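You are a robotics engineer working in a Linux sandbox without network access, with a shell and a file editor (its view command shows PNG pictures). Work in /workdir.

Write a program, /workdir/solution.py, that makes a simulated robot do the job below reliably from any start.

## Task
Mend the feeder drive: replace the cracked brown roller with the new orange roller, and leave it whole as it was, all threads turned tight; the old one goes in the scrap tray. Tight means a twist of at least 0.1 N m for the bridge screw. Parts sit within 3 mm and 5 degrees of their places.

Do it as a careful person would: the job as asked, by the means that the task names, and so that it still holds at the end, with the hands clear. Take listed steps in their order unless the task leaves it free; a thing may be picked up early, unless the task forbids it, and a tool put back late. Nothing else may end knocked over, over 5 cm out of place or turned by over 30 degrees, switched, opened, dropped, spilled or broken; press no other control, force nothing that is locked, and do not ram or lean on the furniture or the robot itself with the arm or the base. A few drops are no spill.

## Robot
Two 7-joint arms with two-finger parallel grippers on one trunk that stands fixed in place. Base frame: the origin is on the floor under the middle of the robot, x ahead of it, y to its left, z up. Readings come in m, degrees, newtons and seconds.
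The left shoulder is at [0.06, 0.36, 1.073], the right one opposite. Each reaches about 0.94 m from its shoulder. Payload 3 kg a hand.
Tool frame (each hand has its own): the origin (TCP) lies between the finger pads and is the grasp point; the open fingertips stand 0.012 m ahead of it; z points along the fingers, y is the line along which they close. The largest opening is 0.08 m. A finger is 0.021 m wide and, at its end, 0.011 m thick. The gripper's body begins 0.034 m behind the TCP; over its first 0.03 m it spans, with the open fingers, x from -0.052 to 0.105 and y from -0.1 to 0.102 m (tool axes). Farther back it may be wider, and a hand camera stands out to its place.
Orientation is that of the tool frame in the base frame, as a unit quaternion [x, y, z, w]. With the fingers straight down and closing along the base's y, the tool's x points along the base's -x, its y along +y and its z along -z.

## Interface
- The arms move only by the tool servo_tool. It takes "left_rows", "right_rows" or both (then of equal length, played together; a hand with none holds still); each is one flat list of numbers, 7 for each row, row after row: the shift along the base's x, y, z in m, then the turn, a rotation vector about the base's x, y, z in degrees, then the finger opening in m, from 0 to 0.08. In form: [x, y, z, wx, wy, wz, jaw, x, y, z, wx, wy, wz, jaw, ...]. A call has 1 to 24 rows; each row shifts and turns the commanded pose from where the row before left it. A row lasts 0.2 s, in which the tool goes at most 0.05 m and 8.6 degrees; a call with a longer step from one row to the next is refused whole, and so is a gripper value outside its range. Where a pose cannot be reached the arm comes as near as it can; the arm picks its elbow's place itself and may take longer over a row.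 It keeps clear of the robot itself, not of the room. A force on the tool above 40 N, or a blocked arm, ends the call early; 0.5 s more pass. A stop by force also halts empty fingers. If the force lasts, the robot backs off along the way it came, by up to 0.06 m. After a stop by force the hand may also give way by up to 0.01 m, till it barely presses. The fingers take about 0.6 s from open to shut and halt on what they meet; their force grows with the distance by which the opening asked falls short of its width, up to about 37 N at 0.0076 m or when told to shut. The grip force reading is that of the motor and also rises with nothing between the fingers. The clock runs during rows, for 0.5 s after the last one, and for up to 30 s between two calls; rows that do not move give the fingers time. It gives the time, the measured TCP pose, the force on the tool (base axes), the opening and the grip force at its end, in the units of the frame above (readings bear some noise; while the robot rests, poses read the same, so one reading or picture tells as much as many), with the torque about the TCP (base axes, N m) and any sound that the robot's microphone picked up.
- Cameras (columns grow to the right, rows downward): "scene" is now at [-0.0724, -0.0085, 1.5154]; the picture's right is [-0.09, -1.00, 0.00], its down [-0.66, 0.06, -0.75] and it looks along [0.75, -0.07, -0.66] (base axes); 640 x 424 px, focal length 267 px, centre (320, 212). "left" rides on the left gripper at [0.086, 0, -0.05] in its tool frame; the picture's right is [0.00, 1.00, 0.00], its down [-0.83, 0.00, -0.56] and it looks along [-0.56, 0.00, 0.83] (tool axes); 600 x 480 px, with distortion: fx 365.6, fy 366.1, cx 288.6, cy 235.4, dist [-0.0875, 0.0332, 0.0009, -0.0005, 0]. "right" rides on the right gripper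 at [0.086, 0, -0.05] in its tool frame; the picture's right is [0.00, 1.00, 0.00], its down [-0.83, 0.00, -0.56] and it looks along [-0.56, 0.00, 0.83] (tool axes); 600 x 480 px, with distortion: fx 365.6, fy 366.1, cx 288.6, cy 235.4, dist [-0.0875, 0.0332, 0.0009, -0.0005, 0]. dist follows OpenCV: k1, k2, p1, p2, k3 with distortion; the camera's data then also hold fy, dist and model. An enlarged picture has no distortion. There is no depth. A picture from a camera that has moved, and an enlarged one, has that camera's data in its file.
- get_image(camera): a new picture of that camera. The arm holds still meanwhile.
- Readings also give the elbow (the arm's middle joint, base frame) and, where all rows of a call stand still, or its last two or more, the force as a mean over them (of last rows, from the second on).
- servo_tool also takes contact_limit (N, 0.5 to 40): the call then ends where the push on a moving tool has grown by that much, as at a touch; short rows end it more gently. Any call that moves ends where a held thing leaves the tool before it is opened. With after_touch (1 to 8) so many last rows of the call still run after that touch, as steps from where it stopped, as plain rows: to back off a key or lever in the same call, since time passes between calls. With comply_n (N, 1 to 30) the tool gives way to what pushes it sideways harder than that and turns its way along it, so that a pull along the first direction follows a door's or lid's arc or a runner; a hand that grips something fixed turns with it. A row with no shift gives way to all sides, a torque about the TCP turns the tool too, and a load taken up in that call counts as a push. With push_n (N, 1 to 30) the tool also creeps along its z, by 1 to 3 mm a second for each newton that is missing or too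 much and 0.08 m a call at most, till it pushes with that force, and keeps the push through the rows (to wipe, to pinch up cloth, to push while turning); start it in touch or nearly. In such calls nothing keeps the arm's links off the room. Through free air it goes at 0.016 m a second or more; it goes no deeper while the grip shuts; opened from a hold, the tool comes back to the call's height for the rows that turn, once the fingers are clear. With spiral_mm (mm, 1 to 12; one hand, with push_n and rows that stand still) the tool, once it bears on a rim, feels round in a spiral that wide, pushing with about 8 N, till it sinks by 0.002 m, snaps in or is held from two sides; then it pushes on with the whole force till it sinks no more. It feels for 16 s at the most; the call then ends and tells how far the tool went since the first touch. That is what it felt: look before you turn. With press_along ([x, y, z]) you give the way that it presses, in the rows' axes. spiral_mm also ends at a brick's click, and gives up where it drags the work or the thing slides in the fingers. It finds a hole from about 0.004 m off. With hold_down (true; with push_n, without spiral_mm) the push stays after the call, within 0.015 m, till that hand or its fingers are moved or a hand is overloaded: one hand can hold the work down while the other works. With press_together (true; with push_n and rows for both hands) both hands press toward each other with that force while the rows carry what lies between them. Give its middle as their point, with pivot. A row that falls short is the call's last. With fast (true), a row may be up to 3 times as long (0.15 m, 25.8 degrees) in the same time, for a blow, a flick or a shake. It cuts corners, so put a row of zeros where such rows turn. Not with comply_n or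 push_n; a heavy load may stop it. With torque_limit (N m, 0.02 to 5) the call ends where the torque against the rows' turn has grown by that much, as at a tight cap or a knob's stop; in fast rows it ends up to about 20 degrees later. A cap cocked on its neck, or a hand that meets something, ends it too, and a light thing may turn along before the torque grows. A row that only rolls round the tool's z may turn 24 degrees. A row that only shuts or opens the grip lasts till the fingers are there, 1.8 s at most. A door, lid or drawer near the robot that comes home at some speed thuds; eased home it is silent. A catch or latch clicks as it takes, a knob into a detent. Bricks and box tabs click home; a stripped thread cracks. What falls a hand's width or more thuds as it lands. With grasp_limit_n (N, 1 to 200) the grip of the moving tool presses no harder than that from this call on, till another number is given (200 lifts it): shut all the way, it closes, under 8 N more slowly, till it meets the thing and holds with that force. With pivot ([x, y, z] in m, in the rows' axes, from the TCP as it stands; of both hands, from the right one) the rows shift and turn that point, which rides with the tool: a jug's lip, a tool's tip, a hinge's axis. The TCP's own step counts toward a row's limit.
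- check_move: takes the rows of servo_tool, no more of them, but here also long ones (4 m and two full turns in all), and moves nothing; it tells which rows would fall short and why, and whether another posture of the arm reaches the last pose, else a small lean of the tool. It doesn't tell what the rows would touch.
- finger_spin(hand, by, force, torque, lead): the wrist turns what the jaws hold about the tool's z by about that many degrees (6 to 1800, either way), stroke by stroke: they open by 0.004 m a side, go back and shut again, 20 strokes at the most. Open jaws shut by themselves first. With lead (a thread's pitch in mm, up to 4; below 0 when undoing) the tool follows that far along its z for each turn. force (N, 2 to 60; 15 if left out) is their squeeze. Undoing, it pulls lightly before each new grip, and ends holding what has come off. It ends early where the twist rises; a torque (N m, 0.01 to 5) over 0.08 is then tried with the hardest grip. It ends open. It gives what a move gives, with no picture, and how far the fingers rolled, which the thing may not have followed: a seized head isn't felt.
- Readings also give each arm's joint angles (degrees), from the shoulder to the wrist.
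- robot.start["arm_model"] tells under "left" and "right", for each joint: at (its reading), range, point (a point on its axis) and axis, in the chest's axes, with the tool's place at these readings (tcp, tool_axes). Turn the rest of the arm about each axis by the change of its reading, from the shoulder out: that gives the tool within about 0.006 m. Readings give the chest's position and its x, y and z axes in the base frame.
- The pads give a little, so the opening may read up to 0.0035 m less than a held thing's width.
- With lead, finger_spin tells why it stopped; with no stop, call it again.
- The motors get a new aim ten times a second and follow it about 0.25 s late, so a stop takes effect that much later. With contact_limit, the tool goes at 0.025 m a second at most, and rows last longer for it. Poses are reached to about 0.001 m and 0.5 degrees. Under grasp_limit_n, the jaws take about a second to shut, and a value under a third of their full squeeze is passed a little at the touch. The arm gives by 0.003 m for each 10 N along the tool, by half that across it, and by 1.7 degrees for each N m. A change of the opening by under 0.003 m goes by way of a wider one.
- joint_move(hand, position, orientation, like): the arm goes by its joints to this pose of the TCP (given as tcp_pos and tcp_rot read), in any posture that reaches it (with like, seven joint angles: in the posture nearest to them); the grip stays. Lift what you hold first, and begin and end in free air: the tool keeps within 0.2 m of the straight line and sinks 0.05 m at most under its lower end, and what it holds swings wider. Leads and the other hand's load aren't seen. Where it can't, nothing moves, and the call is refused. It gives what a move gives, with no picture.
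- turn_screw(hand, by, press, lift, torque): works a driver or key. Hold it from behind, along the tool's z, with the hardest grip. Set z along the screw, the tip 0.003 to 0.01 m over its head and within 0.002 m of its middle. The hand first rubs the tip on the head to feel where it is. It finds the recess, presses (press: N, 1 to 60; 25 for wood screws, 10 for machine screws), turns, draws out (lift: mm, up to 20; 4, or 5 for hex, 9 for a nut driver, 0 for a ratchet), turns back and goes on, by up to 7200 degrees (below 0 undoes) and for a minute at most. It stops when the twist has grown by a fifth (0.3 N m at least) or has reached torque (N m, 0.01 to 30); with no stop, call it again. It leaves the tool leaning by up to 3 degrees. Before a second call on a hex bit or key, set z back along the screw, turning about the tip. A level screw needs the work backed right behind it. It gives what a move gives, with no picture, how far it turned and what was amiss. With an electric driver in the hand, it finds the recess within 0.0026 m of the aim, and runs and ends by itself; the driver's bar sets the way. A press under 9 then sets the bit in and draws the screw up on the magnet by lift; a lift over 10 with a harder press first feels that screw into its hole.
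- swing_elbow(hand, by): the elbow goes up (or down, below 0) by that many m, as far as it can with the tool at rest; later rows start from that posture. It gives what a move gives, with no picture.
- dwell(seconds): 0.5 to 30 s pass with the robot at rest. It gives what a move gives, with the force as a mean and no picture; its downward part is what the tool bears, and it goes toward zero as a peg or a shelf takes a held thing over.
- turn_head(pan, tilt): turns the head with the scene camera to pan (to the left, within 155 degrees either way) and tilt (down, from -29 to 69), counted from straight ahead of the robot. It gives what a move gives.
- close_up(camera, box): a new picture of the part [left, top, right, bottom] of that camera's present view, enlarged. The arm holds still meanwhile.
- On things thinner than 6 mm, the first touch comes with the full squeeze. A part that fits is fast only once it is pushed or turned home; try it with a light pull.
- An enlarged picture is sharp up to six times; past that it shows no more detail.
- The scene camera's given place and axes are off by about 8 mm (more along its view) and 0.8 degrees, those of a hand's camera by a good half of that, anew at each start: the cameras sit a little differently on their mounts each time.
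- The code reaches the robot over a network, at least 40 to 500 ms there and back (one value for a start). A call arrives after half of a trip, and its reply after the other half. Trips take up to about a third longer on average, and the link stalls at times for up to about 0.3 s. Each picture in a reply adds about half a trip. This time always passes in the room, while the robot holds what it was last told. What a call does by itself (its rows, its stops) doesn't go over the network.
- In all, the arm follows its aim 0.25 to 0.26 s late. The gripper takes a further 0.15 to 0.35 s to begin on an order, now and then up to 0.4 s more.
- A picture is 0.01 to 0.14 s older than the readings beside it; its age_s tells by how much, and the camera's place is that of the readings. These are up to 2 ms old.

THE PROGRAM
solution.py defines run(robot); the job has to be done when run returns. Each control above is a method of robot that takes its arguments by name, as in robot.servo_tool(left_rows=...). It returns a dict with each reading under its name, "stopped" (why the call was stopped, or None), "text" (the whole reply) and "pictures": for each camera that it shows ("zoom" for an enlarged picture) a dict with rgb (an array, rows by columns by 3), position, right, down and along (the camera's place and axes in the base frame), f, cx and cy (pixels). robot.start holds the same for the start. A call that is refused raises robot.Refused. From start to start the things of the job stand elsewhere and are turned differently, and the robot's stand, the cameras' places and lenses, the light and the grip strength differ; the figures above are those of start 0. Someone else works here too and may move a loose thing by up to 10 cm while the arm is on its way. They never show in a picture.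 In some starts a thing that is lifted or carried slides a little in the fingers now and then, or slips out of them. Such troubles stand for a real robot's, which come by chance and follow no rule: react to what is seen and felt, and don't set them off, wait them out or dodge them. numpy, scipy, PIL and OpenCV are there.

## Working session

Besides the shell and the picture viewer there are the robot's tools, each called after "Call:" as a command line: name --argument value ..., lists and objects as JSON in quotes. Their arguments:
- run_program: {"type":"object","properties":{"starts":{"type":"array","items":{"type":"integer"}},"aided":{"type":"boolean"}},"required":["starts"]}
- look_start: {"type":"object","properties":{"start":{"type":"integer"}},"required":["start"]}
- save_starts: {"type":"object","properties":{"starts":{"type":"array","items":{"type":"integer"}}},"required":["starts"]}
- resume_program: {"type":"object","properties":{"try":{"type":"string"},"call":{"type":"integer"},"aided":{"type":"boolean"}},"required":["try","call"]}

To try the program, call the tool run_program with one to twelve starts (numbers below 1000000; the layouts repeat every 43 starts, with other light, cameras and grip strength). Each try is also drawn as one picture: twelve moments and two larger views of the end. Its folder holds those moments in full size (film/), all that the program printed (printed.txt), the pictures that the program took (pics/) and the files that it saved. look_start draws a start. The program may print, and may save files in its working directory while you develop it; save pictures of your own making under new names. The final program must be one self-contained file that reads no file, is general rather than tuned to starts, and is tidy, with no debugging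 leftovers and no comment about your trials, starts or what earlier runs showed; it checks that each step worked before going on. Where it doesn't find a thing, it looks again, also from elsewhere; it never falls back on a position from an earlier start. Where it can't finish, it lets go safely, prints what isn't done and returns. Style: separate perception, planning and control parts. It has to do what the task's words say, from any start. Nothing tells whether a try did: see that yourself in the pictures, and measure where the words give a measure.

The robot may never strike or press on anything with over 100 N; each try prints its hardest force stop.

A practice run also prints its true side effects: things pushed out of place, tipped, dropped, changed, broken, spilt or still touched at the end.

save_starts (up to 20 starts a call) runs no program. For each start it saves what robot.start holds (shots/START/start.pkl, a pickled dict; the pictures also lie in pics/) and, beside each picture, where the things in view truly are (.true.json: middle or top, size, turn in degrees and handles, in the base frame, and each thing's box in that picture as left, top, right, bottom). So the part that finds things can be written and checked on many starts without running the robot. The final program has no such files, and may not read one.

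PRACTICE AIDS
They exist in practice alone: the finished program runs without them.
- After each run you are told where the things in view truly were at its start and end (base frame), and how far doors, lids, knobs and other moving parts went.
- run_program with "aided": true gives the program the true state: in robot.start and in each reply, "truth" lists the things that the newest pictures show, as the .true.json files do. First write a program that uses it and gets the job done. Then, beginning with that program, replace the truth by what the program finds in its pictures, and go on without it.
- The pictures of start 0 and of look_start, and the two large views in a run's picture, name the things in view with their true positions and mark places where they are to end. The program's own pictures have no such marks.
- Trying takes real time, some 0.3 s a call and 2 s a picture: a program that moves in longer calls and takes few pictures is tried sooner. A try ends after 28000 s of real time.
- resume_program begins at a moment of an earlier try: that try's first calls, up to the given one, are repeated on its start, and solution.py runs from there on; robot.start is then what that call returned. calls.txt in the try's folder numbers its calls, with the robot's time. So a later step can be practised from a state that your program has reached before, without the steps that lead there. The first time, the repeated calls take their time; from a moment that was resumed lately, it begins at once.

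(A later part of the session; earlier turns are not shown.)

```bash
cd /workdir; cat src/3_perception.py
```

```text
# ======================================================================================================================
# Perception
# ======================================================================================================================

class View:
    """A picture with the model of the camera that took it."""

    def __init__(self, picture, frame=None):
        axes = Rotation.from_matrix(np.column_stack([picture[key] for key in ("right", "down", "along")]))
        self.frame = pose(picture["position"], axes.as_matrix()) if frame is None else frame
        self.image = picture["rgb"].astype(np.float32)
        self.size = np.array(self.image.shape[1::-1])
        self.focal = np.array([picture["f"], picture.get("fy", picture["f"])])
        self.centre = np.array([picture["cx"], picture["cy"]])
        self.distortion = np.array(picture.get("dist", np.zeros(5)), float)
        self.clear = np.ones(self.image.shape[:2], np.uint8)

    def mask_fingers(self, tool, gap):
        for side in (1, -1):
            pad = grid((-0.0105, 0.0105), (0, 0.011), (0.012, -0.008))
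            shank = np.vstack([grid((-0.0105, 0.0105), (0.004, 0.015), -0.004), grid((-0.012, 0.012), (0.006, 0.032), -0.045)])
            for body in (pad, shank):
                pixels = self.project(apply(tool, (body + (0, gap / 2, 0)) * (1, side, 1)))
                cv2.fillConvexPoly(self.clear, cv2.convexHull(pixels.astype(np.int32)), 0)

    def project(self, points):
        local = apply(inv(self.frame), points)
        x, y = np.moveaxis(local[..., :2] / np.maximum(local[..., 2:], 0.01), -1, 0)
        k1, k2, p1, p2, k3 = self.distortion
        r2 = np.minimum(x * x + y * y, 4)
        gain = 1 + r2 * (k1 + r2 * (k2 + r2 * k3))
        bent = [x * gain + 2 * p1 * x * y + p2 * (r2 + 2 * x * x), y * gain + 2 * p2 * x * y + p1 * (r2 + 2 * y * y)]
        return np.stack(bent, -1) * self.focal + self.centre

    def ray(self, pixel):
        bent = (np.asarray(pixel, float) - self.centre) / self.focal
        straight = cv2.undistortPoints(bent.reshape(1, 1, 2), np.eye(3), self.distortion).ravel()
        return self.frame[:3, :3] @ np.r_[straight, 1]

    def sees(self, points, border=8):
        pixels = self.project(points)
        inside = np.all((pixels > border) & (pixels < self.size - border), axis=-1)
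        column, row = np.clip(pixels, 0, self.size - 1).astype(int).T
        return inside & (self.clear[row, column] > 0)

    def sample(self, pixels, image=None):
        pixels = np.clip(pixels - 0.5, -9, 9999).astype(np.float32)
        return cv2.remap(self.image if image is None else image, pixels[..., 0], pixels[..., 1], cv2.INTER_CUBIC)

    @cached_property
    def features(self):
        """Maps of brightness, of edge strength and of each colour, free of the camera's colour cast."""
        smooth = cv2.GaussianBlur(self.image, (0, 0), 0.8)
        greys = smooth[np.ptp(smooth, axis=2) < 0.3 * smooth.max(axis=2)]
        tint = np.median(greys[greys.sum(axis=1) >= np.median(greys.sum(axis=1))], axis=0)
        red, green, blue = np.moveaxis(smooth / tint, 2, 0)
        total = red + green + blue + 0.1
        redness, yellowness, light = (red - green) / total, (green - blue) / total, np.log(total / 3.1)
        strength, hue = np.hypot(redness, yellowness), np.degrees(np.arctan2(yellowness, redness))
        maps = {"light": light, "redness": redness,
                "edge": np.minimum(np.hypot(*np.gradient(light)), 0.06) / 0.06,
                "red": (strength > 0.17) & (hue > -25) & (hue < 12),
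                "orange": (strength > 0.26) & (hue > 13) & (hue < 47),
                "yellow": (strength > 0.13) & (hue > 48) & (hue < 95),
                "brown": (strength > 0.08) & (strength < 0.28) & (hue > -10) & (hue < 40) & (light < -0.3)}
        return {name: values.astype(np.float32) * self.clear for name, values in maps.items()}


# ---- Coarse search. A clue says that a feature is higher at some points of a thing than at others, and by how much.

def line(start, end, count=9):
    return np.linspace(start, end, count)


def clues_for(thing):
    if thing is DRIVE:
        beside = line((-0.08, -0.031, PLATE_TOP), (0.085, -0.03, PLATE_TOP))
        rim = np.vstack([line((-0.1, -0.051, PLATE_TOP), (0.1, -0.051, PLATE_TOP), 3), beside,
                         line((0.1, -0.04, PLATE_TOP), (0.1, 0.04, PLATE_TOP), 5)])
        surround = np.vstack([line((-0.1, -0.075, 0), (0.1, -0.075, 0)), line((0.13, -0.04, 0), (0.13, 0.04, 0), 5)])
        white = line((-0.074, -0.044, PLATE_TOP), (-0.006, -0.044, PLATE_TOP))
        red = line((0.041, -0.043, PLATE_TOP), (0.079, -0.043, PLATE_TOP))
        return [("light", white, beside, 0.6), ("light", surround, rim, 0.6), ("redness", red, beside[5:], 0.17),
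                ("redness", red, line((0.041, -0.064, PLATE_TOP), (0.079, -0.064, PLATE_TOP)), 0.17)]
    if thing is TRAY:
        return [("red", grid(np.linspace(-0.058, 0.058, 7), np.linspace(-0.043, 0.043, 5), 0.02),
                 np.vstack([grid((-0.08, 0.08), np.linspace(-0.04, 0.04, 5), 0.02),
                            grid(np.linspace(-0.05, 0.05, 5), (-0.065, 0.065), 0.02)]), 0.9)]
    if thing is DRIVER:
        return [("yellow", circle(0.009, (0, 0, 0.195), 8), circle(0.035, (0, 0, 0.195), 8), 0.9),
                ("light", circle(0.035, (0, 0, 0.15), 8), circle(0.005, (0, 0, 0.15), 8), 0.8)]
    middle = (0, 0, 0.75 * thing.height)
    if thing is BRIDGE:
        return [("light", circle(0.02, middle, 12), circle(0.004, middle, 6), 1.2)]
    if thing in SCREWS:
        return [("edge", circle(0.0025, middle, 8), circle(0.014, middle, 16), 0.8)]
    return [(thing.colour, circle(0.6 * thing.radius, middle, 12), circle(1.9 * thing.radius, middle, 12), 0.9)]


def search(view, clues, area, yaws=(0,), step=0.003, doubted=()):
    """The level pose within an area that meets the clues best, and how well: about 1 where the thing is.

    Places that are doubted count for less.
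    """
    margin = int(max(norm(points[:, :2], axis=1).max() for clue in clues for points in clue[1:3]) / step) + 1
    xs, ys = (np.arange(low - margin * step, high + margin * step, step) for low, high in area)
    distance = norm(view.frame[:3, 3] - (xs.mean(), ys.mean(), BENCH))
    cell, layers = np.ones([int(step * view.focal[0] / distance / 2) * 2 + 1] * 2, np.uint8), {}

    def mean_at(feature, points, yaw):
        key = feature, points[0, 2]
        if key not in layers:
            pixels = view.project(grid(xs, ys, BENCH + key[1])).reshape(len(xs), len(ys), 2)
            image = cv2.dilate(view.features[feature], cell) if feature == "edge" else view.features[feature]
            layers[key] = cv2.GaussianBlur(view.sample(pixels, cv2.blur(image, cell.shape)), (0, 0), 0.6)
        cells = np.rint(points @ turn("z", yaw).T / step).astype(int) + margin
        rows, columns = len(xs) - 2 * margin, len(ys) - 2 * margin
        return sum(layers[key][i:i + rows, j:j + columns] for i, j, _ in cells) / len(cells)

    best, found = -1, None
    for yaw in yaws:
        met = [np.clip((mean_at(feature, high, yaw) - mean_at(feature, low, yaw)) / full, 0, 1.5)
               for feature, high, low, full in clues]
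        score = cv2.GaussianBlur(np.prod(met, axis=0) ** (1 / len(met)), (0, 0), 0.6)
        for x, y in doubted:
            score[np.hypot(xs[margin:-margin, None] - x, ys[margin:-margin] - y) < 0.02] *= 0.6
        if score.max() > best:
            i, j = np.unravel_index(score.argmax(), score.shape)
            best, found = score.max(), flat((xs[i + margin], ys[j + margin], BENCH), yaw)
    return found, best


def around(frame, span):
    return [(value - span, value + span) for value in frame[:2, 3]]


def spot(view, thing, area=AREA, doubted=()):
    """Where a thing stands, to a few millimetres of what the camera tells, or None."""
    yaws = {DRIVE: range(-180, 180, 4), TRAY: range(-180, 0, 10)}.get(thing, (0,))
    found, score = search(view, clues_for(thing), area, yaws, 0.002 if isinstance(thing, Part) else 0.003, doubted)
    return found if score > (0.35 if isinstance(thing, Part) else 0.5) else None


# ---- Fine fit. An edge is a row: a point, the direction there, and the colour by which the inner side stands out.

TINTS = {"light": np.full(3, 1 / 3), "dark": np.full(3, -1 / 3), "any": np.zeros(3),
         "red": np.array([1, -0.5, -0.5]), "brown": np.array([1, -0.5, -0.5]),
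         "orange": np.array([1, -0.2, -0.8]), "yellow": np.array([0.5, 0.5, -1])}


def segments(starts, ends, tint, spacing):
    """Evenly spaced edges along straight lines."""
    steps = ends - starts
    counts = np.maximum(1, np.rint(norm(steps, axis=1) / spacing)).astype(int)
    shares = np.concatenate([(np.arange(count) + 0.5) / count for count in counts])[:, None]
    starts, steps = np.repeat(starts, counts, axis=0), np.repeat(steps, counts, axis=0)
    return np.c_[starts + shares * steps, steps / norm(steps, axis=1, keepdims=True), np.tile(TINTS[tint], (len(steps), 1))]


def loop(corners, tint, spacing=0.004):
    """The edges of a polygon that runs counter-clockwise."""
    return segments(corners, np.roll(corners, -1, axis=0), tint, spacing)


def spacing_in(view, frame):
    return 4 * norm(frame[:3, 3] - view.frame[:3, 3]) / view.focal[0]


def outline(view, frame, points, tint):
    """The silhouette of a convex body."""
    return loop(points[ConvexHull(view.project(apply(frame, points))).vertices[::-1]], tint, spacing_in(view, frame))


def averted(view, frame, edges, margin=0):
    """For the edges of a top face: whether the wall below is turned away from the camera."""
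    camera = apply(inv(frame), view.frame[:3, 3])
    return np.sum((camera - edges[:, :3]) * np.cross(edges[:, 3:6], (0, 0, 1)), axis=1) < margin


def drive_edges(view, frame, closed):
    plate = loop(rectangle((-0.11, 0.11), (-0.055, 0.055), 0.0145), "dark", 0.011)
    edges = [loop(rectangle((-0.08, 0), (-0.0494, -0.0382), PLATE_TOP), "light"),
             loop(rectangle((0.035, 0.085), (-0.0498, -0.0358), PLATE_TOP), "red"), plate[averted(view, frame, plate)]]
    if closed:
        bridge = loop(rectangle((-0.082, 0.082), (-0.012, 0.012), BRIDGE_TOP), "light", 0.006)
        edges.append(bridge[averted(view, frame, bridge, 0.04)])
    else:
        edges += [loop(circle(0.0025, (u, 0, 0.047), 10), "dark") for u in POSTS]
    return np.vstack(edges)


def part_edges(view, frame, pieces):
    """The outlines of a part's pieces and the marks on their faces, as far as they show."""
    camera_z = apply(inv(frame), view.frame[:3, 3])[2]
    edges, nearer = [], None
    for piece in pieces[::-1] if camera_z > 0 else pieces:
        marks = [loop(mark, tint, spacing_in(view, frame)) for mark, tint in piece.marks
                 if camera_z > mark[0, 2] > 0 or camera_z < mark[0, 2] == 0]
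        shown = np.vstack([outline(view, frame, piece.corners, piece.colour), *marks])
        if nearer is not None:
            shown = shown[np.any(view.project(apply(frame, shown[:, :3])) @ nearer[:, :2].T + nearer[:, 2] > 2, axis=1)]
        edges.append(shown)
        nearer = ConvexHull(view.project(apply(frame, piece.corners))).equations
    return np.vstack(edges)


def pad_edges(gap):
    """The outer edges of the two finger pads, in the tool's frame."""
    lines = np.array([((86, 27, 108.4), (86, 77, 108.4)), ((86, 94, 95), (87, 94, -35)),
                      ((73, 80, -48), (-67, 80, -48)), ((-81, 67, -48), (-81, 33, -48))]) * 1e-4 + (0, gap / 2, 0)
    lines = np.vstack([lines[:, ::-1], lines * (1, -1, 1)])
    return segments(lines[:, 0], lines[:, 1], "dark", 0.0013)


def in_picture(view, frame, edges):
    """The edges' pixels and their outward normals."""
    pixels = view.project(apply(frame, edges[:, :3]))
    along = view.project(apply(frame, edges[:, :3] + 1e-4 * edges[:, 3:6])) - pixels
    return pixels, along[:, ::-1] * (-1, 1) / norm(along, axis=1, keepdims=True)


def contrast(steps, edges):
    return np.where(edges[:, 6:].any(axis=1), np.sum(steps * edges[:, 6:], axis=-1), np.abs(steps).mean(axis=-1))


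def best_shift(view, frame, edges, freedom):
    """The shift, along the first two free axes and in units of their freedom, that meets the most edges, and their mean step."""
    pixels, normals = in_picture(view, frame, edges)
    axes = np.flatnonzero(freedom[:3] > 0.001)[:2]
    flows = np.array([in_picture(view, frame @ pose(np.eye(3)[axis] * freedom[axis]), edges)[0] - pixels for axis in axes])
    ranges = [np.linspace(-1, 1, 2 * int(min(30, norm(flow, axis=1).mean() / 1.5)) + 3) for flow in flows]
    shifts = np.stack(np.meshgrid(*ranges), -1).reshape(-1, len(axes))
    inner, outer = (view.sample(pixels + np.tensordot(shifts, flows, 1) + normals * side) for side in (-1.5, 1.5))
    steps = np.clip(contrast(inner - outer, edges), -20, 20).mean(axis=1)
    return shifts[steps.argmax()] @ np.eye(6)[axes], steps.max()


def trace(view, frame, edges, reach):
    """For each edge the strongest step within reach across it: its pixel, the normal, and whether there is one."""
    pixels, normals = in_picture(view, frame, edges)
    offsets = np.arange(-reach - 2, reach + 2.01, 0.5)
    across = pixels + normals * offsets[:, None, None]
    profile = sum(view.sample(across + normals[:, ::-1] * (side, -side)) for side in (-1, 0, 1)) / 3
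    steps = contrast(-2 * gaussian_filter1d(profile, 1.2, axis=0, order=1), edges)
    peak = steps[4:-4].argmax(axis=0) + 4
    before, top, after = (steps[peak + side, np.arange(len(edges))] for side in (-1, 0, 1))
    offset = offsets[peak] + 0.5 * np.clip(0.5 * (before - after) / np.minimum(before - 2 * top + after, -1e-6), -1, 1)
    return pixels + normals * offset[:, None], normals, (top > 3) & (peak > 4) & (peak < len(offsets) - 5)


def fit(view, guess, edges, freedom):
    """Fits edges to a picture. Returns the pose and the share of the edges that lie on a step in the picture.

    freedom is how far the guess may be off, along and about its own three axes.
    """
    edges = edges[view.sees(apply(guess, edges[:, :3]))]
    if len(edges) < 20:
        return guess, 0
    freedom = np.array(freedom)
    change = best_shift(view, guess, edges, freedom)[0]
    for reach in (8, 5, 3, 2, 2):
        pixels, normals, found = trace(view, guess @ twist(change * freedom), edges, reach)
        scale = max(0.25, reach / 6 - 0.2)

        def distances(values):
            offsets = view.project(apply(guess @ twist(values * freedom), edges[:, :3])) - pixels
            return np.sum(offsets * normals, axis=1)[found]

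        apart, step = distances(change), np.zeros(6)
        slopes = np.column_stack([distances(change + unit / 100) - apart for unit in np.eye(6)]) * 100
        for _ in range(12):
            weighted = slopes.T / (scale ** 2 + (apart + slopes @ step) ** 2)
            step = -np.linalg.solve(weighted @ slopes + np.eye(6), weighted @ apart + change)
        change = change + step
    return guess @ twist(change * freedom), np.sum(np.abs(distances(change)) < 0.8) / len(edges)


def best_fit(view, guesses, edges, freedom, least):
    """The best fit from several guesses, or None if too small a share of its edges is met."""
    best = None
    for guess in guesses:
        found, share = fit(view, guess, edges, freedom)
        if share > least:
            best, least = found, share
        if share > 0.75:
            break
    return best


def fit_drive(view, guess, closed, tilt=0.1):
    guesses = [guess @ flat((0, 0, 0), yaw) for yaw in (0, 1.5, -1.5, 3, -3)]
    return best_fit(view, guesses, drive_edges(view, guess, closed), (0.012, 0.012, 0.01, tilt, tilt, 2.5), 0.45)


def anchored_edges(view, pieces, anchor, local):
    """A part's edges in the frame of an anchor, in which it has a local pose."""
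    edges = part_edges(view, anchor @ local, pieces)
    return np.c_[apply(local, edges[:, :3]), edges[:, 3:6] @ local[:3, :3].T, edges[:, 6:]]


def fit_part(view, pieces, anchor, local, freedom):
    """Fits a part that is free to shift along and to turn about the axes of an anchor."""
    for _ in range(2):
        anchor, share = fit(view, anchor, anchored_edges(view, pieces, anchor, local), freedom)
    return anchor @ local, share


def fit_resting(view, part, guess):
    """Fits a part that rests about as guessed. One that lies flat stays so, and at its height."""
    rise, tilt = (1e-5, 1e-3) if is_flat(guess) else (0.003, 8)
    anchor = pose(apply(guess, part.waist))
    return fit_part(view, part.pieces, anchor, inv(anchor) @ guess, (0.006, 0.006, rise, tilt, tilt, 3 if part is BRIDGE else tilt))


def supports(part, point):
    """The heights at which a part may rest with its middle at a point of the drive's frame."""
    inside = min(0.11 - abs(point[0]), 0.055 - abs(point[1]))
    on_seat = norm(point[:2] - part.seat[:2, 3]) < 0.01
    rules = [(0, inside < 0.012), (PLATE_TOP, inside > -0.012), (0.037, inside > 0.02), (BRIDGE_TOP, inside > 0.02),
             (part.seat[2, 3], on_seat)]
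    return [height for height, holds in rules if holds]


def locate(view, part, point, drive):
    """The pose of a part that shows at a point, whatever it rests on and in whichever way, or None."""
    camera, freedom = view.frame[:3, 3], np.array([0.8, 0.8, 0, 0, 0, 0]) * part.radius
    best, best_score = None, 0.4
    for level, (pitch, roll) in product({0, PLATE_TOP, 0.037, BRIDGE_TOP, part.seat[2, 3]}, part.rests):
        guesses = []
        for yaw in range(0, 360, 4 if part is BRIDGE else 20 if roll % 180 else 360):
            local = pose(rotation=turn("xyz", (roll, pitch, yaw))) @ pose(-part.waist)
            height = BENCH + level - part.lowest(local)
            anchor = pose(camera + (point - camera) * (height - camera[2]) / (point[2] - camera[2]))
            if level in supports(part, (inv(drive) @ anchor)[:3, 3]):
                edges = anchored_edges(view, part.pieces, anchor, local)
                shift, step = best_shift(view, anchor, edges[::len(edges) // 60 + 1], freedom)
                guesses.append((step, anchor @ twist(shift * freedom) @ local))
        for _, guess in sorted(guesses, key=lambda guess: guess[0])[-2:]:
            found, share = fit_resting(view, part, guess)
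            score = share + 0.08 * is_flat(found) - 20 * abs(part.lowest(found) - BENCH - level)
            if score > best_score:
                best, best_score = found, score
    return best


def agree(part, first, second):
    """Whether two poses of a part are alike, as far as its looks tell."""
    axes = np.abs(np.sum(first[:3, :3] * second[:3, :3], axis=0))
    apart = norm(apply(first, part.waist) - apply(second, part.waist))
    return apart < 0.005 and axes[2] > 0.96 and (part is not BRIDGE or axes[0] > 0.996)


def confirm(view, part, place):
    """A part's pose if it is plainly where it's thought to be, else None."""
    found, share = fit_resting(view, part, place)
    return found if share > 0.5 and agree(part, found, place) else None


def fit_held(view, part, tool, held):
    """A held part's pose in the tool's frame, or None. Of the bridge only the knob shows well, and so only its height."""
    freedom = (1e-5, 3e-4, 0.008, 1e-3, 1e-3, 1e-3) if part is BRIDGE else (0.008, 1e-5, 0.008, 1e-3, 5, 1e-3)
    found, share = fit_part(view, part.pieces[part is BRIDGE:], tool, held, freedom)
    return inv(tool) @ found if share > 0.3 else None


def fit_cap(view, guess):
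    """Where the standing screwdriver's yellow cap is, or None."""
    cap = np.vstack([cylinder(0.0148, 0.183, 0.203), circle(0.011, (0, 0, DRIVER_TOP))])
    found, share = fit(view, guess, outline(view, guess, cap, "yellow"), (0.006, 0.006, 1e-5, 1e-3, 1e-3, 1e-3))
    return found if share > 0.2 else None


def tip_pixel(view, guess):
    """The pixel of the held screwdriver's dark tip, which shows over bare bench at the top of its shaft, or None."""
    millimetre = 0.001 * view.focal[0] / apply(inv(view.frame), guess)[2]
    light = view.features["light"]
    blurred, apart = cv2.blur(light, (int(3 * millimetre),) * 2), int(6 * millimetre)
    beside = np.min([np.roll(blurred, shift, axis) for shift, axis in ((apart, 1), (-apart, 1), (apart, 0))], axis=0)
    darker = (beside - blurred)[apart:-apart, apart:-apart]
    row, column = np.unravel_index(darker.argmax(), darker.shape)
    tip = light[row:row + 2 * apart, column:column + 2 * apart] < blurred[row + apart, column + apart] + darker.max() / 2
    top = np.argmax(tip.sum(axis=1) > 2.5 * millimetre)
    columns = np.nonzero(tip[top + int(1.5 * millimetre):top + int(4 * millimetre)])[1]
    if darker.max() < 0.3 or not columns.size:
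        return None
    return np.array([column + columns.mean() + 0.5, row + top - 0.2 * millimetre])


def fit_pads(view, tool, gap):
    """The tool's pose as the camera sees it, or None."""
    guesses = [pose(view.frame[:3, 2] * depth) @ tool for depth in (0, 0.004, -0.004, 0.008, -0.008, 0.012, -0.012)]
    return best_fit(view, guesses, pad_edges(gap), (0.012, 0.012, 0.005, 1e-3, 1e-3, 0.6), 0.7)


def find_drive(view, guess, closed, tilt=0.1):
    found = fit_drive(view, guess, closed, tilt)
    if found is None:
        guess = spot(view, DRIVE, around(guess, 0.13))
        found = None if guess is None else fit_drive(view, guess, closed, tilt)
    return found


def holds_roller(view, tray):
    """Whether a roller's bright bush shows in the tray."""
    top = (0, 0, 0.004 + OLD_ROLLER.height)
    return search(view, [("light", circle(0.0065, top, 8), circle(0.014, top, 12), 0.6)], around(tray, 0.035))[1] > 0.45


# ---- The rest of the bench

CELL, NO_BENCH, LOW, TALL = 0.005, 0.001, 0.025, 0.27
CELLS = np.stack(np.meshgrid(*(np.arange(low, high, CELL) for low, high in AREA), [BENCH], indexing="ij"), -1)[:, :, 0]


def silhouettes(view, places):
    mask = np.zeros_like(view.clear)
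    for thing, frame in places.items():
        body = apply(frame, np.vstack([thing.top, thing.top * (1, 1, 0)]))
        cv2.fillConvexPoly(mask, cv2.convexHull(view.project(body).astype(np.int32)), 1)
    return mask


def clutter(view, places):
    """For each cell the height of whatever stands there, apart from the things at these places."""
    known = cv2.dilate(silhouettes(view, places), np.ones((13, 13), np.uint8))
    smooth = cv2.morphologyEx(np.uint8(view.features["edge"] < 0.5), cv2.MORPH_OPEN, np.ones((3, 3), np.uint8))
    labels = cv2.connectedComponents(smooth, connectivity=4)[1]
    beside = cv2.dilate(known, np.ones((15, 15), np.uint8)) > known
    bench = labels == np.bincount(labels[beside & (labels > 0)]).argmax()
    bench &= np.abs(view.features["light"] - np.median(view.features["light"][bench])) < 0.35
    bench = cv2.morphologyEx(bench | known, cv2.MORPH_CLOSE, np.ones((5, 5), np.uint8))
    bare = view.sample(view.project(CELLS), bench.astype(np.float32)) > 0.5
    standing = np.uint8(np.maximum.accumulate(bare, axis=0) & ~bare)
    standing = cv2.morphologyEx(standing, cv2.MORPH_OPEN, np.ones((3, 3), np.uint8))
    tall = cv2.morphologyEx(standing, cv2.MORPH_OPEN, cv2.getStructuringElement(cv2.MORPH_ELLIPSE, (17, 17)))
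    return np.select([tall > 0, standing > 0, ~bare], [TALL, LOW, NO_BENCH], 0)
```

```bash
cd /workdir; cat src/4_planning.py src/5_control.py
```

```text
# ======================================================================================================================
# Planning
# ======================================================================================================================

DOWN = np.diag([-1.0, 1, -1])
SHOULDERS = {"left": np.array([0.06, 0.36]), "right": np.array([0.06, -0.36])}
HANDEDNESS = {"left": -1, "right": 1}
REACH = 0.76  # from the shoulder, for an upright hand with some bend left in the arm
WRIST = 0.21  # from the grasp point back to the wrist
LEAN = 32  # how far a hand may be tipped with its fingertips on the bench
FINGERTIPS = grid((-0.0105, 0.0105), 0, 0.012)


def upright(position, yaw):
    return pose(position, turn("z", yaw) @ DOWN)


def hand_yaw(side, tool):
    """The hand's turn about the vertical, counted through the range that its wrist can roll."""
    return wrap(heading(tool[:2, 1]) - 90, heading(tool[:2, 3] - SHOULDERS[side]) + 45 * HANDEDNESS[side])


def grasp_of(part):
    """The tool's pose in the frame of a part that it holds."""
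    return upright((0, 0, part.grip), 90)


def overreach(side, points):
    return norm(np.asarray(points)[..., :2] - SHOULDERS[side], axis=-1) - REACH


def reaches(side, tool):
    return overreach(side, apply(tool, (0, 0, -WRIST))) < 0.023


def tipped(tool, angle):
    return tool @ pose(rotation=turn("y", angle))


def leans(side, tool, step=3):
    """The pose, tipped ever more about the fingers' closing line, wherever that has the wrist within reach."""
    tools = [tipped(tool, angle) for angle in sorted(range(-24, 25, step), key=abs)]
    return [tool for tool in tools if reaches(side, tool)]


def leaned(side, tool):
    return next(iter(leans(side, tool)), None)


def handy(side, yaws):
    """Those of some yaws that the wrist rolls to with ease, the easiest first."""
    yaws = wrap(np.asarray(yaws) * HANDEDNESS[side], 65)
    return [yaw * HANDEDNESS[side] for yaw in sorted(yaws, key=lambda yaw: abs(yaw - 10)) if -70 < yaw < 200]


def grasp_on(part, place, yaw, pitch):
    """The hand's pose with a part's waist between the pads, or as near to that as the fingertips can get down."""
    rotation = tipped(upright((0, 0, 0), yaw), pitch)[:3, :3]
    if part is BRIDGE:
        rotation = align(rotation[:, 1], place[:3, 0] * np.sign(place[:3, 0] @ rotation[:, 1])) @ rotation
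    tool = pose(apply(place, part.waist), rotation) @ pose((0, 0, -BITE))
    if pitch:
        tool = tool @ pose((np.clip(sunk(tool, part.lowest(place)) / tool[2, 0], -0.005, 0.005), 0, 0))
    return raised(tool, sunk(tool, part.lowest(place)))


def sunk(tool, floor):
    return max(0, floor + 0.0005 - apply(tool, FINGERTIPS)[:, 2].min())


def held_as(part, place, tool):
    """A part's pose in the tool's frame once the fingers have squared it up between them."""
    held = inv(tool) @ place
    return held @ flat((0, 0, 0), heading(-held[1]))


def setting_down(part, held):
    """The hand's pose that sets a held part down at the origin, as nearly upright as the hand can lean."""
    pitch = pitch_of(inv(held))
    tool = tipped(upright((0, 0, 0), 0), np.clip(pitch, -LEAN, LEAN))
    tool = pose(-apply(tool @ held, part.waist) * (1, 1, 0) + (0, 0, BENCH - part.lowest(tool @ held))) @ tool
    return raised(tool, sunk(tool, BENCH))


def glide(side, start, end, step):
    """Poses from one to another, each within a row's travel of the one before."""
    yaws = np.array([hand_yaw(side, tool) for tool in (start, end)])
    leans = np.array([Rotation.from_matrix(turn("z", -yaw) @ tool[:3, :3] @ DOWN).as_rotvec(degrees=True)
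                      for yaw, tool in zip(yaws, (start, end))])
    count = int(max(norm(end[:3, 3] - start[:3, 3]) / step, (np.ptp(yaws) + norm(leans[1] - leans[0])) / 8.2)) + 1
    return [flat(weights @ [start[:3, 3], end[:3, 3]], weights @ yaws) @ twist(np.r_[0, 0, 0, weights @ leans]) @ pose(rotation=DOWN)
            for weights in np.linspace((1, 0), (0, 1), count + 1)[1:]]


def at_height(tool, z):
    return raised(tool, z - tool[2, 3])


def axis_upright(tip, point, yaw):
    """The tool's pose that stands a held screwdriver upright with its tip on a point."""
    rotation = turn("z", yaw) @ DOWN @ align(tip, (0, 0, 1))
    return pose(point - rotation @ tip, rotation)


# A shape is a list of discs (x, y, z, radius) that cover a body from below.

def hand_shape(jaw):
    fingers = [(0, side * (jaw / 2 + out), z, radius) for side in (1, -1)
               for out, z, radius in ((0.005, 0.012, 0.012), (0.015, -0.012, 0.015))]
    return fingers + [(x, y, -0.034, radius) for x, y, radius in
                      ((0, 0, 0.052), (0, 0.065, 0.042), (0, -0.065, 0.042), (0.075, 0, 0.035))] + [(0, 0, -0.15, 0.08)]


def footprint(thing, frame=np.eye(4)):
    length, width = thing.top[:, :2].max(axis=0)
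    radius = min(width, 0.02)
    spots = grid(*(np.linspace(radius - half, half - radius, int(2 * (half - radius) / radius + 0.99) + 1)
                   for half in (length, width)), 0)
    return [(*point, radius) for point in apply(frame, spots)]


def cells_of(points):
    cells = np.rint((points[:, :2] - CELLS[0, 0, :2]) / CELL).astype(int)
    return tuple(np.clip(cells, 0, np.array(CELLS.shape[:2]) - 1).T)


class Layout:
    """Where the things stand, and the room that this leaves."""

    def __init__(self):
        self.places = {}
        self.stack = [OLD_ROLLER, SPACER, BRIDGE, *SCREWS]  # the parts that are on the drive
        self.clutter = np.zeros(CELLS.shape[:2])

    def everything(self, without=()):
        """The poses of the things, those on the drive included."""
        places = {thing: frame for thing, frame in self.places.items() if thing not in without}
        if DRIVE in places:
            places.update({part: places[DRIVE] @ part.seat for part in self.stack if part not in without})
        return places

    def block(self, frame, radius):
        self.clutter[cells_of(apply(flat(frame[:3, 3]), disc(radius, 0)))] = LOW

    def room(self, shape, frames, without=(), floor=BENCH):
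        """For each pose of a shape over a floor, the least sideways gap to anything that stands as high."""
        heights, frames = self.clutter.copy(), np.array(frames)
        for thing, frame in self.everything(without).items():
            points = apply(frame, thing.top)
            np.maximum.at(heights, cells_of(points), points[:, 2] - BENCH)
        discs = np.array(shape)
        points = (frames[:, None, :3, :3] @ discs[:, :3, None])[..., 0] + frames[:, None, :3, 3]
        levels = np.round((np.maximum(floor, points[..., 2] - 0.006) - BENCH) / 0.002) * 0.002
        gaps = np.ones(levels.shape)
        for level in np.unique(levels[levels < heights.max()]):
            gaps[levels == level] = distance_transform_edt(heights <= level, sampling=CELL)[cells_of(points[levels == level])]
        return np.min(gaps - discs[:, 3], axis=1)

    def route(self, side, shape, start, end, floor):
        """The corners of a way to a pose. It keeps above a floor, and rises over whatever is in the way."""
        way, levels = [start] + glide(side, start, end, 0.01), floor + np.arange(0, 0.55, 0.035) ** 2
        blocked = self.room(shape, [at_height(tool, z) for z in levels for tool in way]) < 0.014
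        heights = levels[blocked.reshape(len(levels), -1)[:-1].sum(axis=0)]
        heights = np.minimum(np.maximum.accumulate(heights), np.maximum.accumulate(heights[::-1])[::-1])
        corners = [at_height(start, heights[0])]
        for i in np.flatnonzero(np.diff(heights)):
            tool = way[i] if heights[i + 1] > heights[i] else way[i + 1]
            corners += [at_height(tool, heights[i]), at_height(tool, heights[i + 1])]
        return corners + [at_height(end, heights[-1]), end]

    def above(self, shape, tool):
        """A pose, raised as far as it takes to give a shape room."""
        tools = [raised(tool, rise) for rise in np.arange(0, 0.25, 0.01)]
        return tools[np.argmax(self.room(shape, tools) > 0.003)]

    def roomiest(self, side, tools, jaw, without=()):
        """Of hand poses in order of liking, the first with room to spare or else the roomiest, leaned to be in reach."""
        tools = [leaning for tool in tools for leaning in leans(side, tool, 6)]
        if not tools:
            return None
        room = self.room(hand_shape(jaw), tools, without)
        return tools[np.argmax(np.minimum(room, 0.015) - 6e-4 * np.array([lean_of(tool) for tool in tools]))]

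    def over(self, side, thing, height, jaw):
        """A hand pose at some height over a thing, turned any way."""
        point = apply(self.places[thing], (0, 0, height))
        return self.roomiest(side, [upright(point, yaw) for yaw in handy(side, range(0, 360, 15))], jaw, [thing])

    def grasp(self, side, part, jaw):
        """A hand pose on a loose part that has room, and from which the part can be stood upright."""
        place = self.places[part]
        if part is BRIDGE:
            yaws = [yaw for turned in (90, 270) for yaw in handy(side, [yaw_of(place) + turned])]
        else:
            yaws = handy(side, range(0, 360, 15) if abs(place[2, 2]) > 0.98 else heading(place[:, 2]) + np.array([0, 180]))
        tools = [grasp_on(part, place, yaw, pitch) for yaw in yaws for pitch in range(-LEAN, LEAN + 1, 8)]
        tools = [tool for tool in tools if reaches(side, tool)]
        if not tools:
            return None
        costs = [6e-4 * abs(pitch_of(tool)) + 9e-4 * max(0, lean_of(inv(tool) @ place) - LEAN - part.steady) for tool in tools]
        floor = BENCH if part.lowest(place) < BENCH + 0.008 else part.lowest(place) + 0.004
        return tools[np.argmax(np.minimum(self.room(hand_shape(jaw), tools, [part], floor), 0.015) - np.round(costs, 4))]

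    def free_spot(self, side, shape, tool, near, cost=lambda points: 0):
        """Shifts and turns a hand pose to where a shape has room, close to a pose and well in from the bench's edge."""
        points = CELLS[::3, ::3].reshape(-1, 3) * (1, 1, 0)
        points = points[overreach(side, points) < 0]
        turns = np.arange(-180, 180, 30)
        yaws = handy(side, hand_yaw(side, near) + turns)
        tools = np.array([flat(point, yaw) @ tool for yaw in yaws for point in points])
        points = tools[:, :3, 3]
        room = self.room(shape, tools)
        fits = (room > 0.004) & [reaches(side, tool) for tool in tools]
        inland = distance_transform_edt(self.clutter != NO_BENCH, sampling=CELL)[cells_of(points)]
        detour = norm(points[:, :2] - near[:2, 3], axis=1)
        detour += 5e-4 * np.abs(np.repeat(yaws, len(tools) // len(yaws)) - hand_yaw(side, near))
        stretch = np.maximum(0, overreach(side, points) + WRIST * abs(tool[2, 0]))
        scores = 12 * np.minimum(room, 0.03) + 3 * np.minimum(inland, 0.1) - detour - 3 * stretch - cost(points)
        return tools[fits][np.argmax(scores[fits])] if fits.any() else None

    def work_place(self):
        """The nearest place for the drive where the right hand can reach both screws and spin round them."""
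        shifts = grid(*[np.arange(-0.14, 0.141, 0.01)] * 2, 0)
        drives = np.array([pose(shift) @ self.places[DRIVE] for shift in shifts])
        screws = drives[:, None, :3, :] @ np.array([(u, 0, 0, 1) for u in POSTS])[:, :, None]
        spare = -overreach("right", screws[..., 0]).max(axis=1) + 0.015
        spin = self.room([(u, 0, BRIDGE_TOP + 0.046, 0.11) for u in POSTS], drives, [DRIVE]) + 0.002
        ways = [[pose(shift * share) @ self.places[DRIVE] for shift in shifts] for share in np.linspace(0, 1, 8)]
        slide = np.array([self.room(footprint(DRIVE), way, [DRIVE]) for way in ways])
        slide = 0.015 + np.minimum(slide - np.minimum(slide[0], 0.015), 0).min(axis=0)
        return drives[np.argmax(20 * np.minimum(np.min([spare, spin, slide], axis=0), 0.015) - norm(shifts, axis=1))]


# ======================================================================================================================
# Control
# ======================================================================================================================

class Setback(Exception):
    """A step didn't work out. It may be tried again after a fresh look."""


def need(value, lack):
    if value is None:
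        raise Setback(lack)
    return value


class Hand:
    """One arm with its gripper and its camera."""

    def __init__(self, robot, side, layout):
        self.robot, self.side, self.layout = robot, side, layout
        self.reply = robot.start
        self.aim = self.measured
        self.jaw = min(0.08, self.gap)
        self.load, self.held = None, None  # the thing in the fingers, and its pose in the tool's frame
        self.mount = inv(self.aim) @ View(robot.start["pictures"][side]).frame
        self.register(robot.start["pictures"][side])

    # ---- Readings

    def reading(self, name):
        return np.array(self.reply[f"{self.side}_{name}"], float)

    @property
    def measured(self):
        return pose(self.reading("tcp_pos"), Rotation.from_quat(self.reading("tcp_rot")).as_matrix())

    @property
    def gap(self):
        return float(self.reading("finger_gap"))

    @property
    def height(self):
        return self.aim[2, 3] - BENCH

    @property
    def yaw(self):
        return hand_yaw(self.side, self.aim)

    @property
    def roll_to_middle(self):
        """The turn about the vertical that brings the right wrist to the middle of its range."""
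        return self.reading("joint angles")[6] - np.mean(self.robot.start["arm_model"][self.side]["range"][6])

    # ---- The camera

    def register(self, picture):
        """Sets the camera's place on the hand by where the finger pads show in a picture."""
        pads = fit_pads(View(picture, self.mount), np.eye(4), self.gap)
        if pads is not None:
            self.mount = inv(pads) @ self.mount

    def picture(self):
        self.aim = pose((self.aim[:3, 3] + self.measured[:3, 3]) / 2, self.measured[:3, :3])
        return self.robot.get_image(camera=self.side)["pictures"][self.side]

    def view_of(self, picture):
        view = View(picture, self.aim @ self.mount)
        view.mask_fingers(self.aim, self.gap)
        return view

    def look(self):
        return self.view_of(self.picture())

    def look_closely(self, point):
        middle = View(self.robot.start["pictures"][self.side], self.aim @ self.mount).project(point)
        middle = np.clip(middle, (100, 80), (500, 400))
        box = np.r_[middle - (100, 80), middle + (100, 80)]
        return View(self.robot.close_up(camera=self.side, box=box.tolist())["pictures"]["zoom"], self.aim @ self.mount)

    # ---- Motion

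    def play(self, rows, **options):
        """Plays rows; tells whether they ran to their end."""
        for first in range(0, len(rows), 24):
            batch = np.array(rows[first:first + 24])
            self.reply = self.robot.servo_tool(**{f"{self.side}_rows": batch.ravel().tolist()}, **options)
            for row in batch:
                self.aim = pose(self.aim[:3, 3] + row[:3], twist(row[:6])[:3, :3] @ self.aim[:3, :3])
            yielded = options.keys() & {"comply_n", "push_n"} or "out of reach" in self.reply["text"]
            if yielded or self.reply["stopped"]:
                self.aim = self.measured
            self.check_load()
            if self.reply["stopped"]:
                return False
        return True

    def row(self, shift=(0, 0, 0), rotation=(0, 0, 0)):
        return np.r_[shift, rotation, self.jaw]

    def rows_between(self, start, end, step):
        poses = [start] + glide(self.side, start, end, step)
        return [self.row(after[:3, 3] - before[:3, 3],
                         Rotation.from_matrix(after[:3, :3] @ before[:3, :3].T).as_rotvec(degrees=True))
                for before, after in zip(poses, poses[1:])]

    def rows_to_roll(self, angle, rise=0, step=24):
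        count = int(abs(angle) / step) + 1
        return [self.row((0, 0, rise / count), (0, 0, angle / count))] * count

    def arrive(self, rows, target):
        if not self.play(rows):
            raise Setback(f"the {self.side} hand was stopped on its way")
        if 0.002 < norm(self.aim[:3, 3] - target[:3, 3]) < 0.03:
            self.play(self.rows_between(self.aim, target, 0.01) + [self.row()])
        if norm(self.measured[:3, 3] - target[:3, 3]) > 0.01:
            raise Setback(f"the {self.side} hand can't get where it should")

    def move(self, target, step=0.02, rest=1):
        self.arrive(self.rows_between(self.aim, target, step) + [self.row()] * rest, target)

    def travel(self, target, jaw=None):
        """Goes to a pose in free air, over whatever is in the way."""
        jaw = self.jaw if jaw is None else jaw
        shape = hand_shape(max(jaw, self.gap))
        if self.load is not None:
            shape += [(*self.held[:3, 3], 0.01)] if self.load is DRIVER else footprint(self.load, self.held)
        heights = self.aim[2, 3], target[2, 3]
        floor = min(heights) if self.load else min(max(heights), BENCH + 0.2)
        corners, rows = [self.aim] + self.layout.route(self.side, shape, self.aim, target, floor), []
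        for start, end in zip(corners, corners[1:]):
            rows += self.rows_between(start, end, 0.02 if self.load else 0.03)
            self.jaw = jaw
        self.arrive(rows + [self.row()] * 2, target)

    def feel(self, target, force, step=0.004, **options):
        """Goes gently toward a pose; tells whether it met something on the way."""
        return not self.play(self.rows_between(self.aim, target, step), contact_limit=force, **options)

    def descend(self, target, thing):
        """Brings the open fingers down round a thing."""
        self.feel(target, 5)
        if self.aim[2, 3] - target[2, 3] > 0.0035:
            raise Setback(f"something is in the way of the {thing.name}")

    def roll(self, angle, rise=0):
        self.arrive(self.rows_to_roll(angle, rise), raised(self.aim, rise))

    def park(self):
        self.travel(upright((0.45, -0.45 * HANDEDNESS[self.side], 1.08), 0))

    # ---- The fingers

    def grip(self, jaw):
        self.jaw = jaw
        self.play([self.row()] * 2)

    def pinch(self, thing, width):
        self.grip(0)
        if abs(self.gap - width) > 0.003:
            raise Setback(f"the fingers missed the {thing}")

    def release(self, jaw):
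        self.load = None
        self.grip(jaw)

    def check_load(self):
        if self.load is not None and self.gap < 0.004:
            lost, self.load = self.load, None
            self.layout.places[lost] = flat((*self.aim[:2, 3], BENCH), self.yaw - 90)
            raise Setback(f"the {lost.name} slipped out of the fingers")
```

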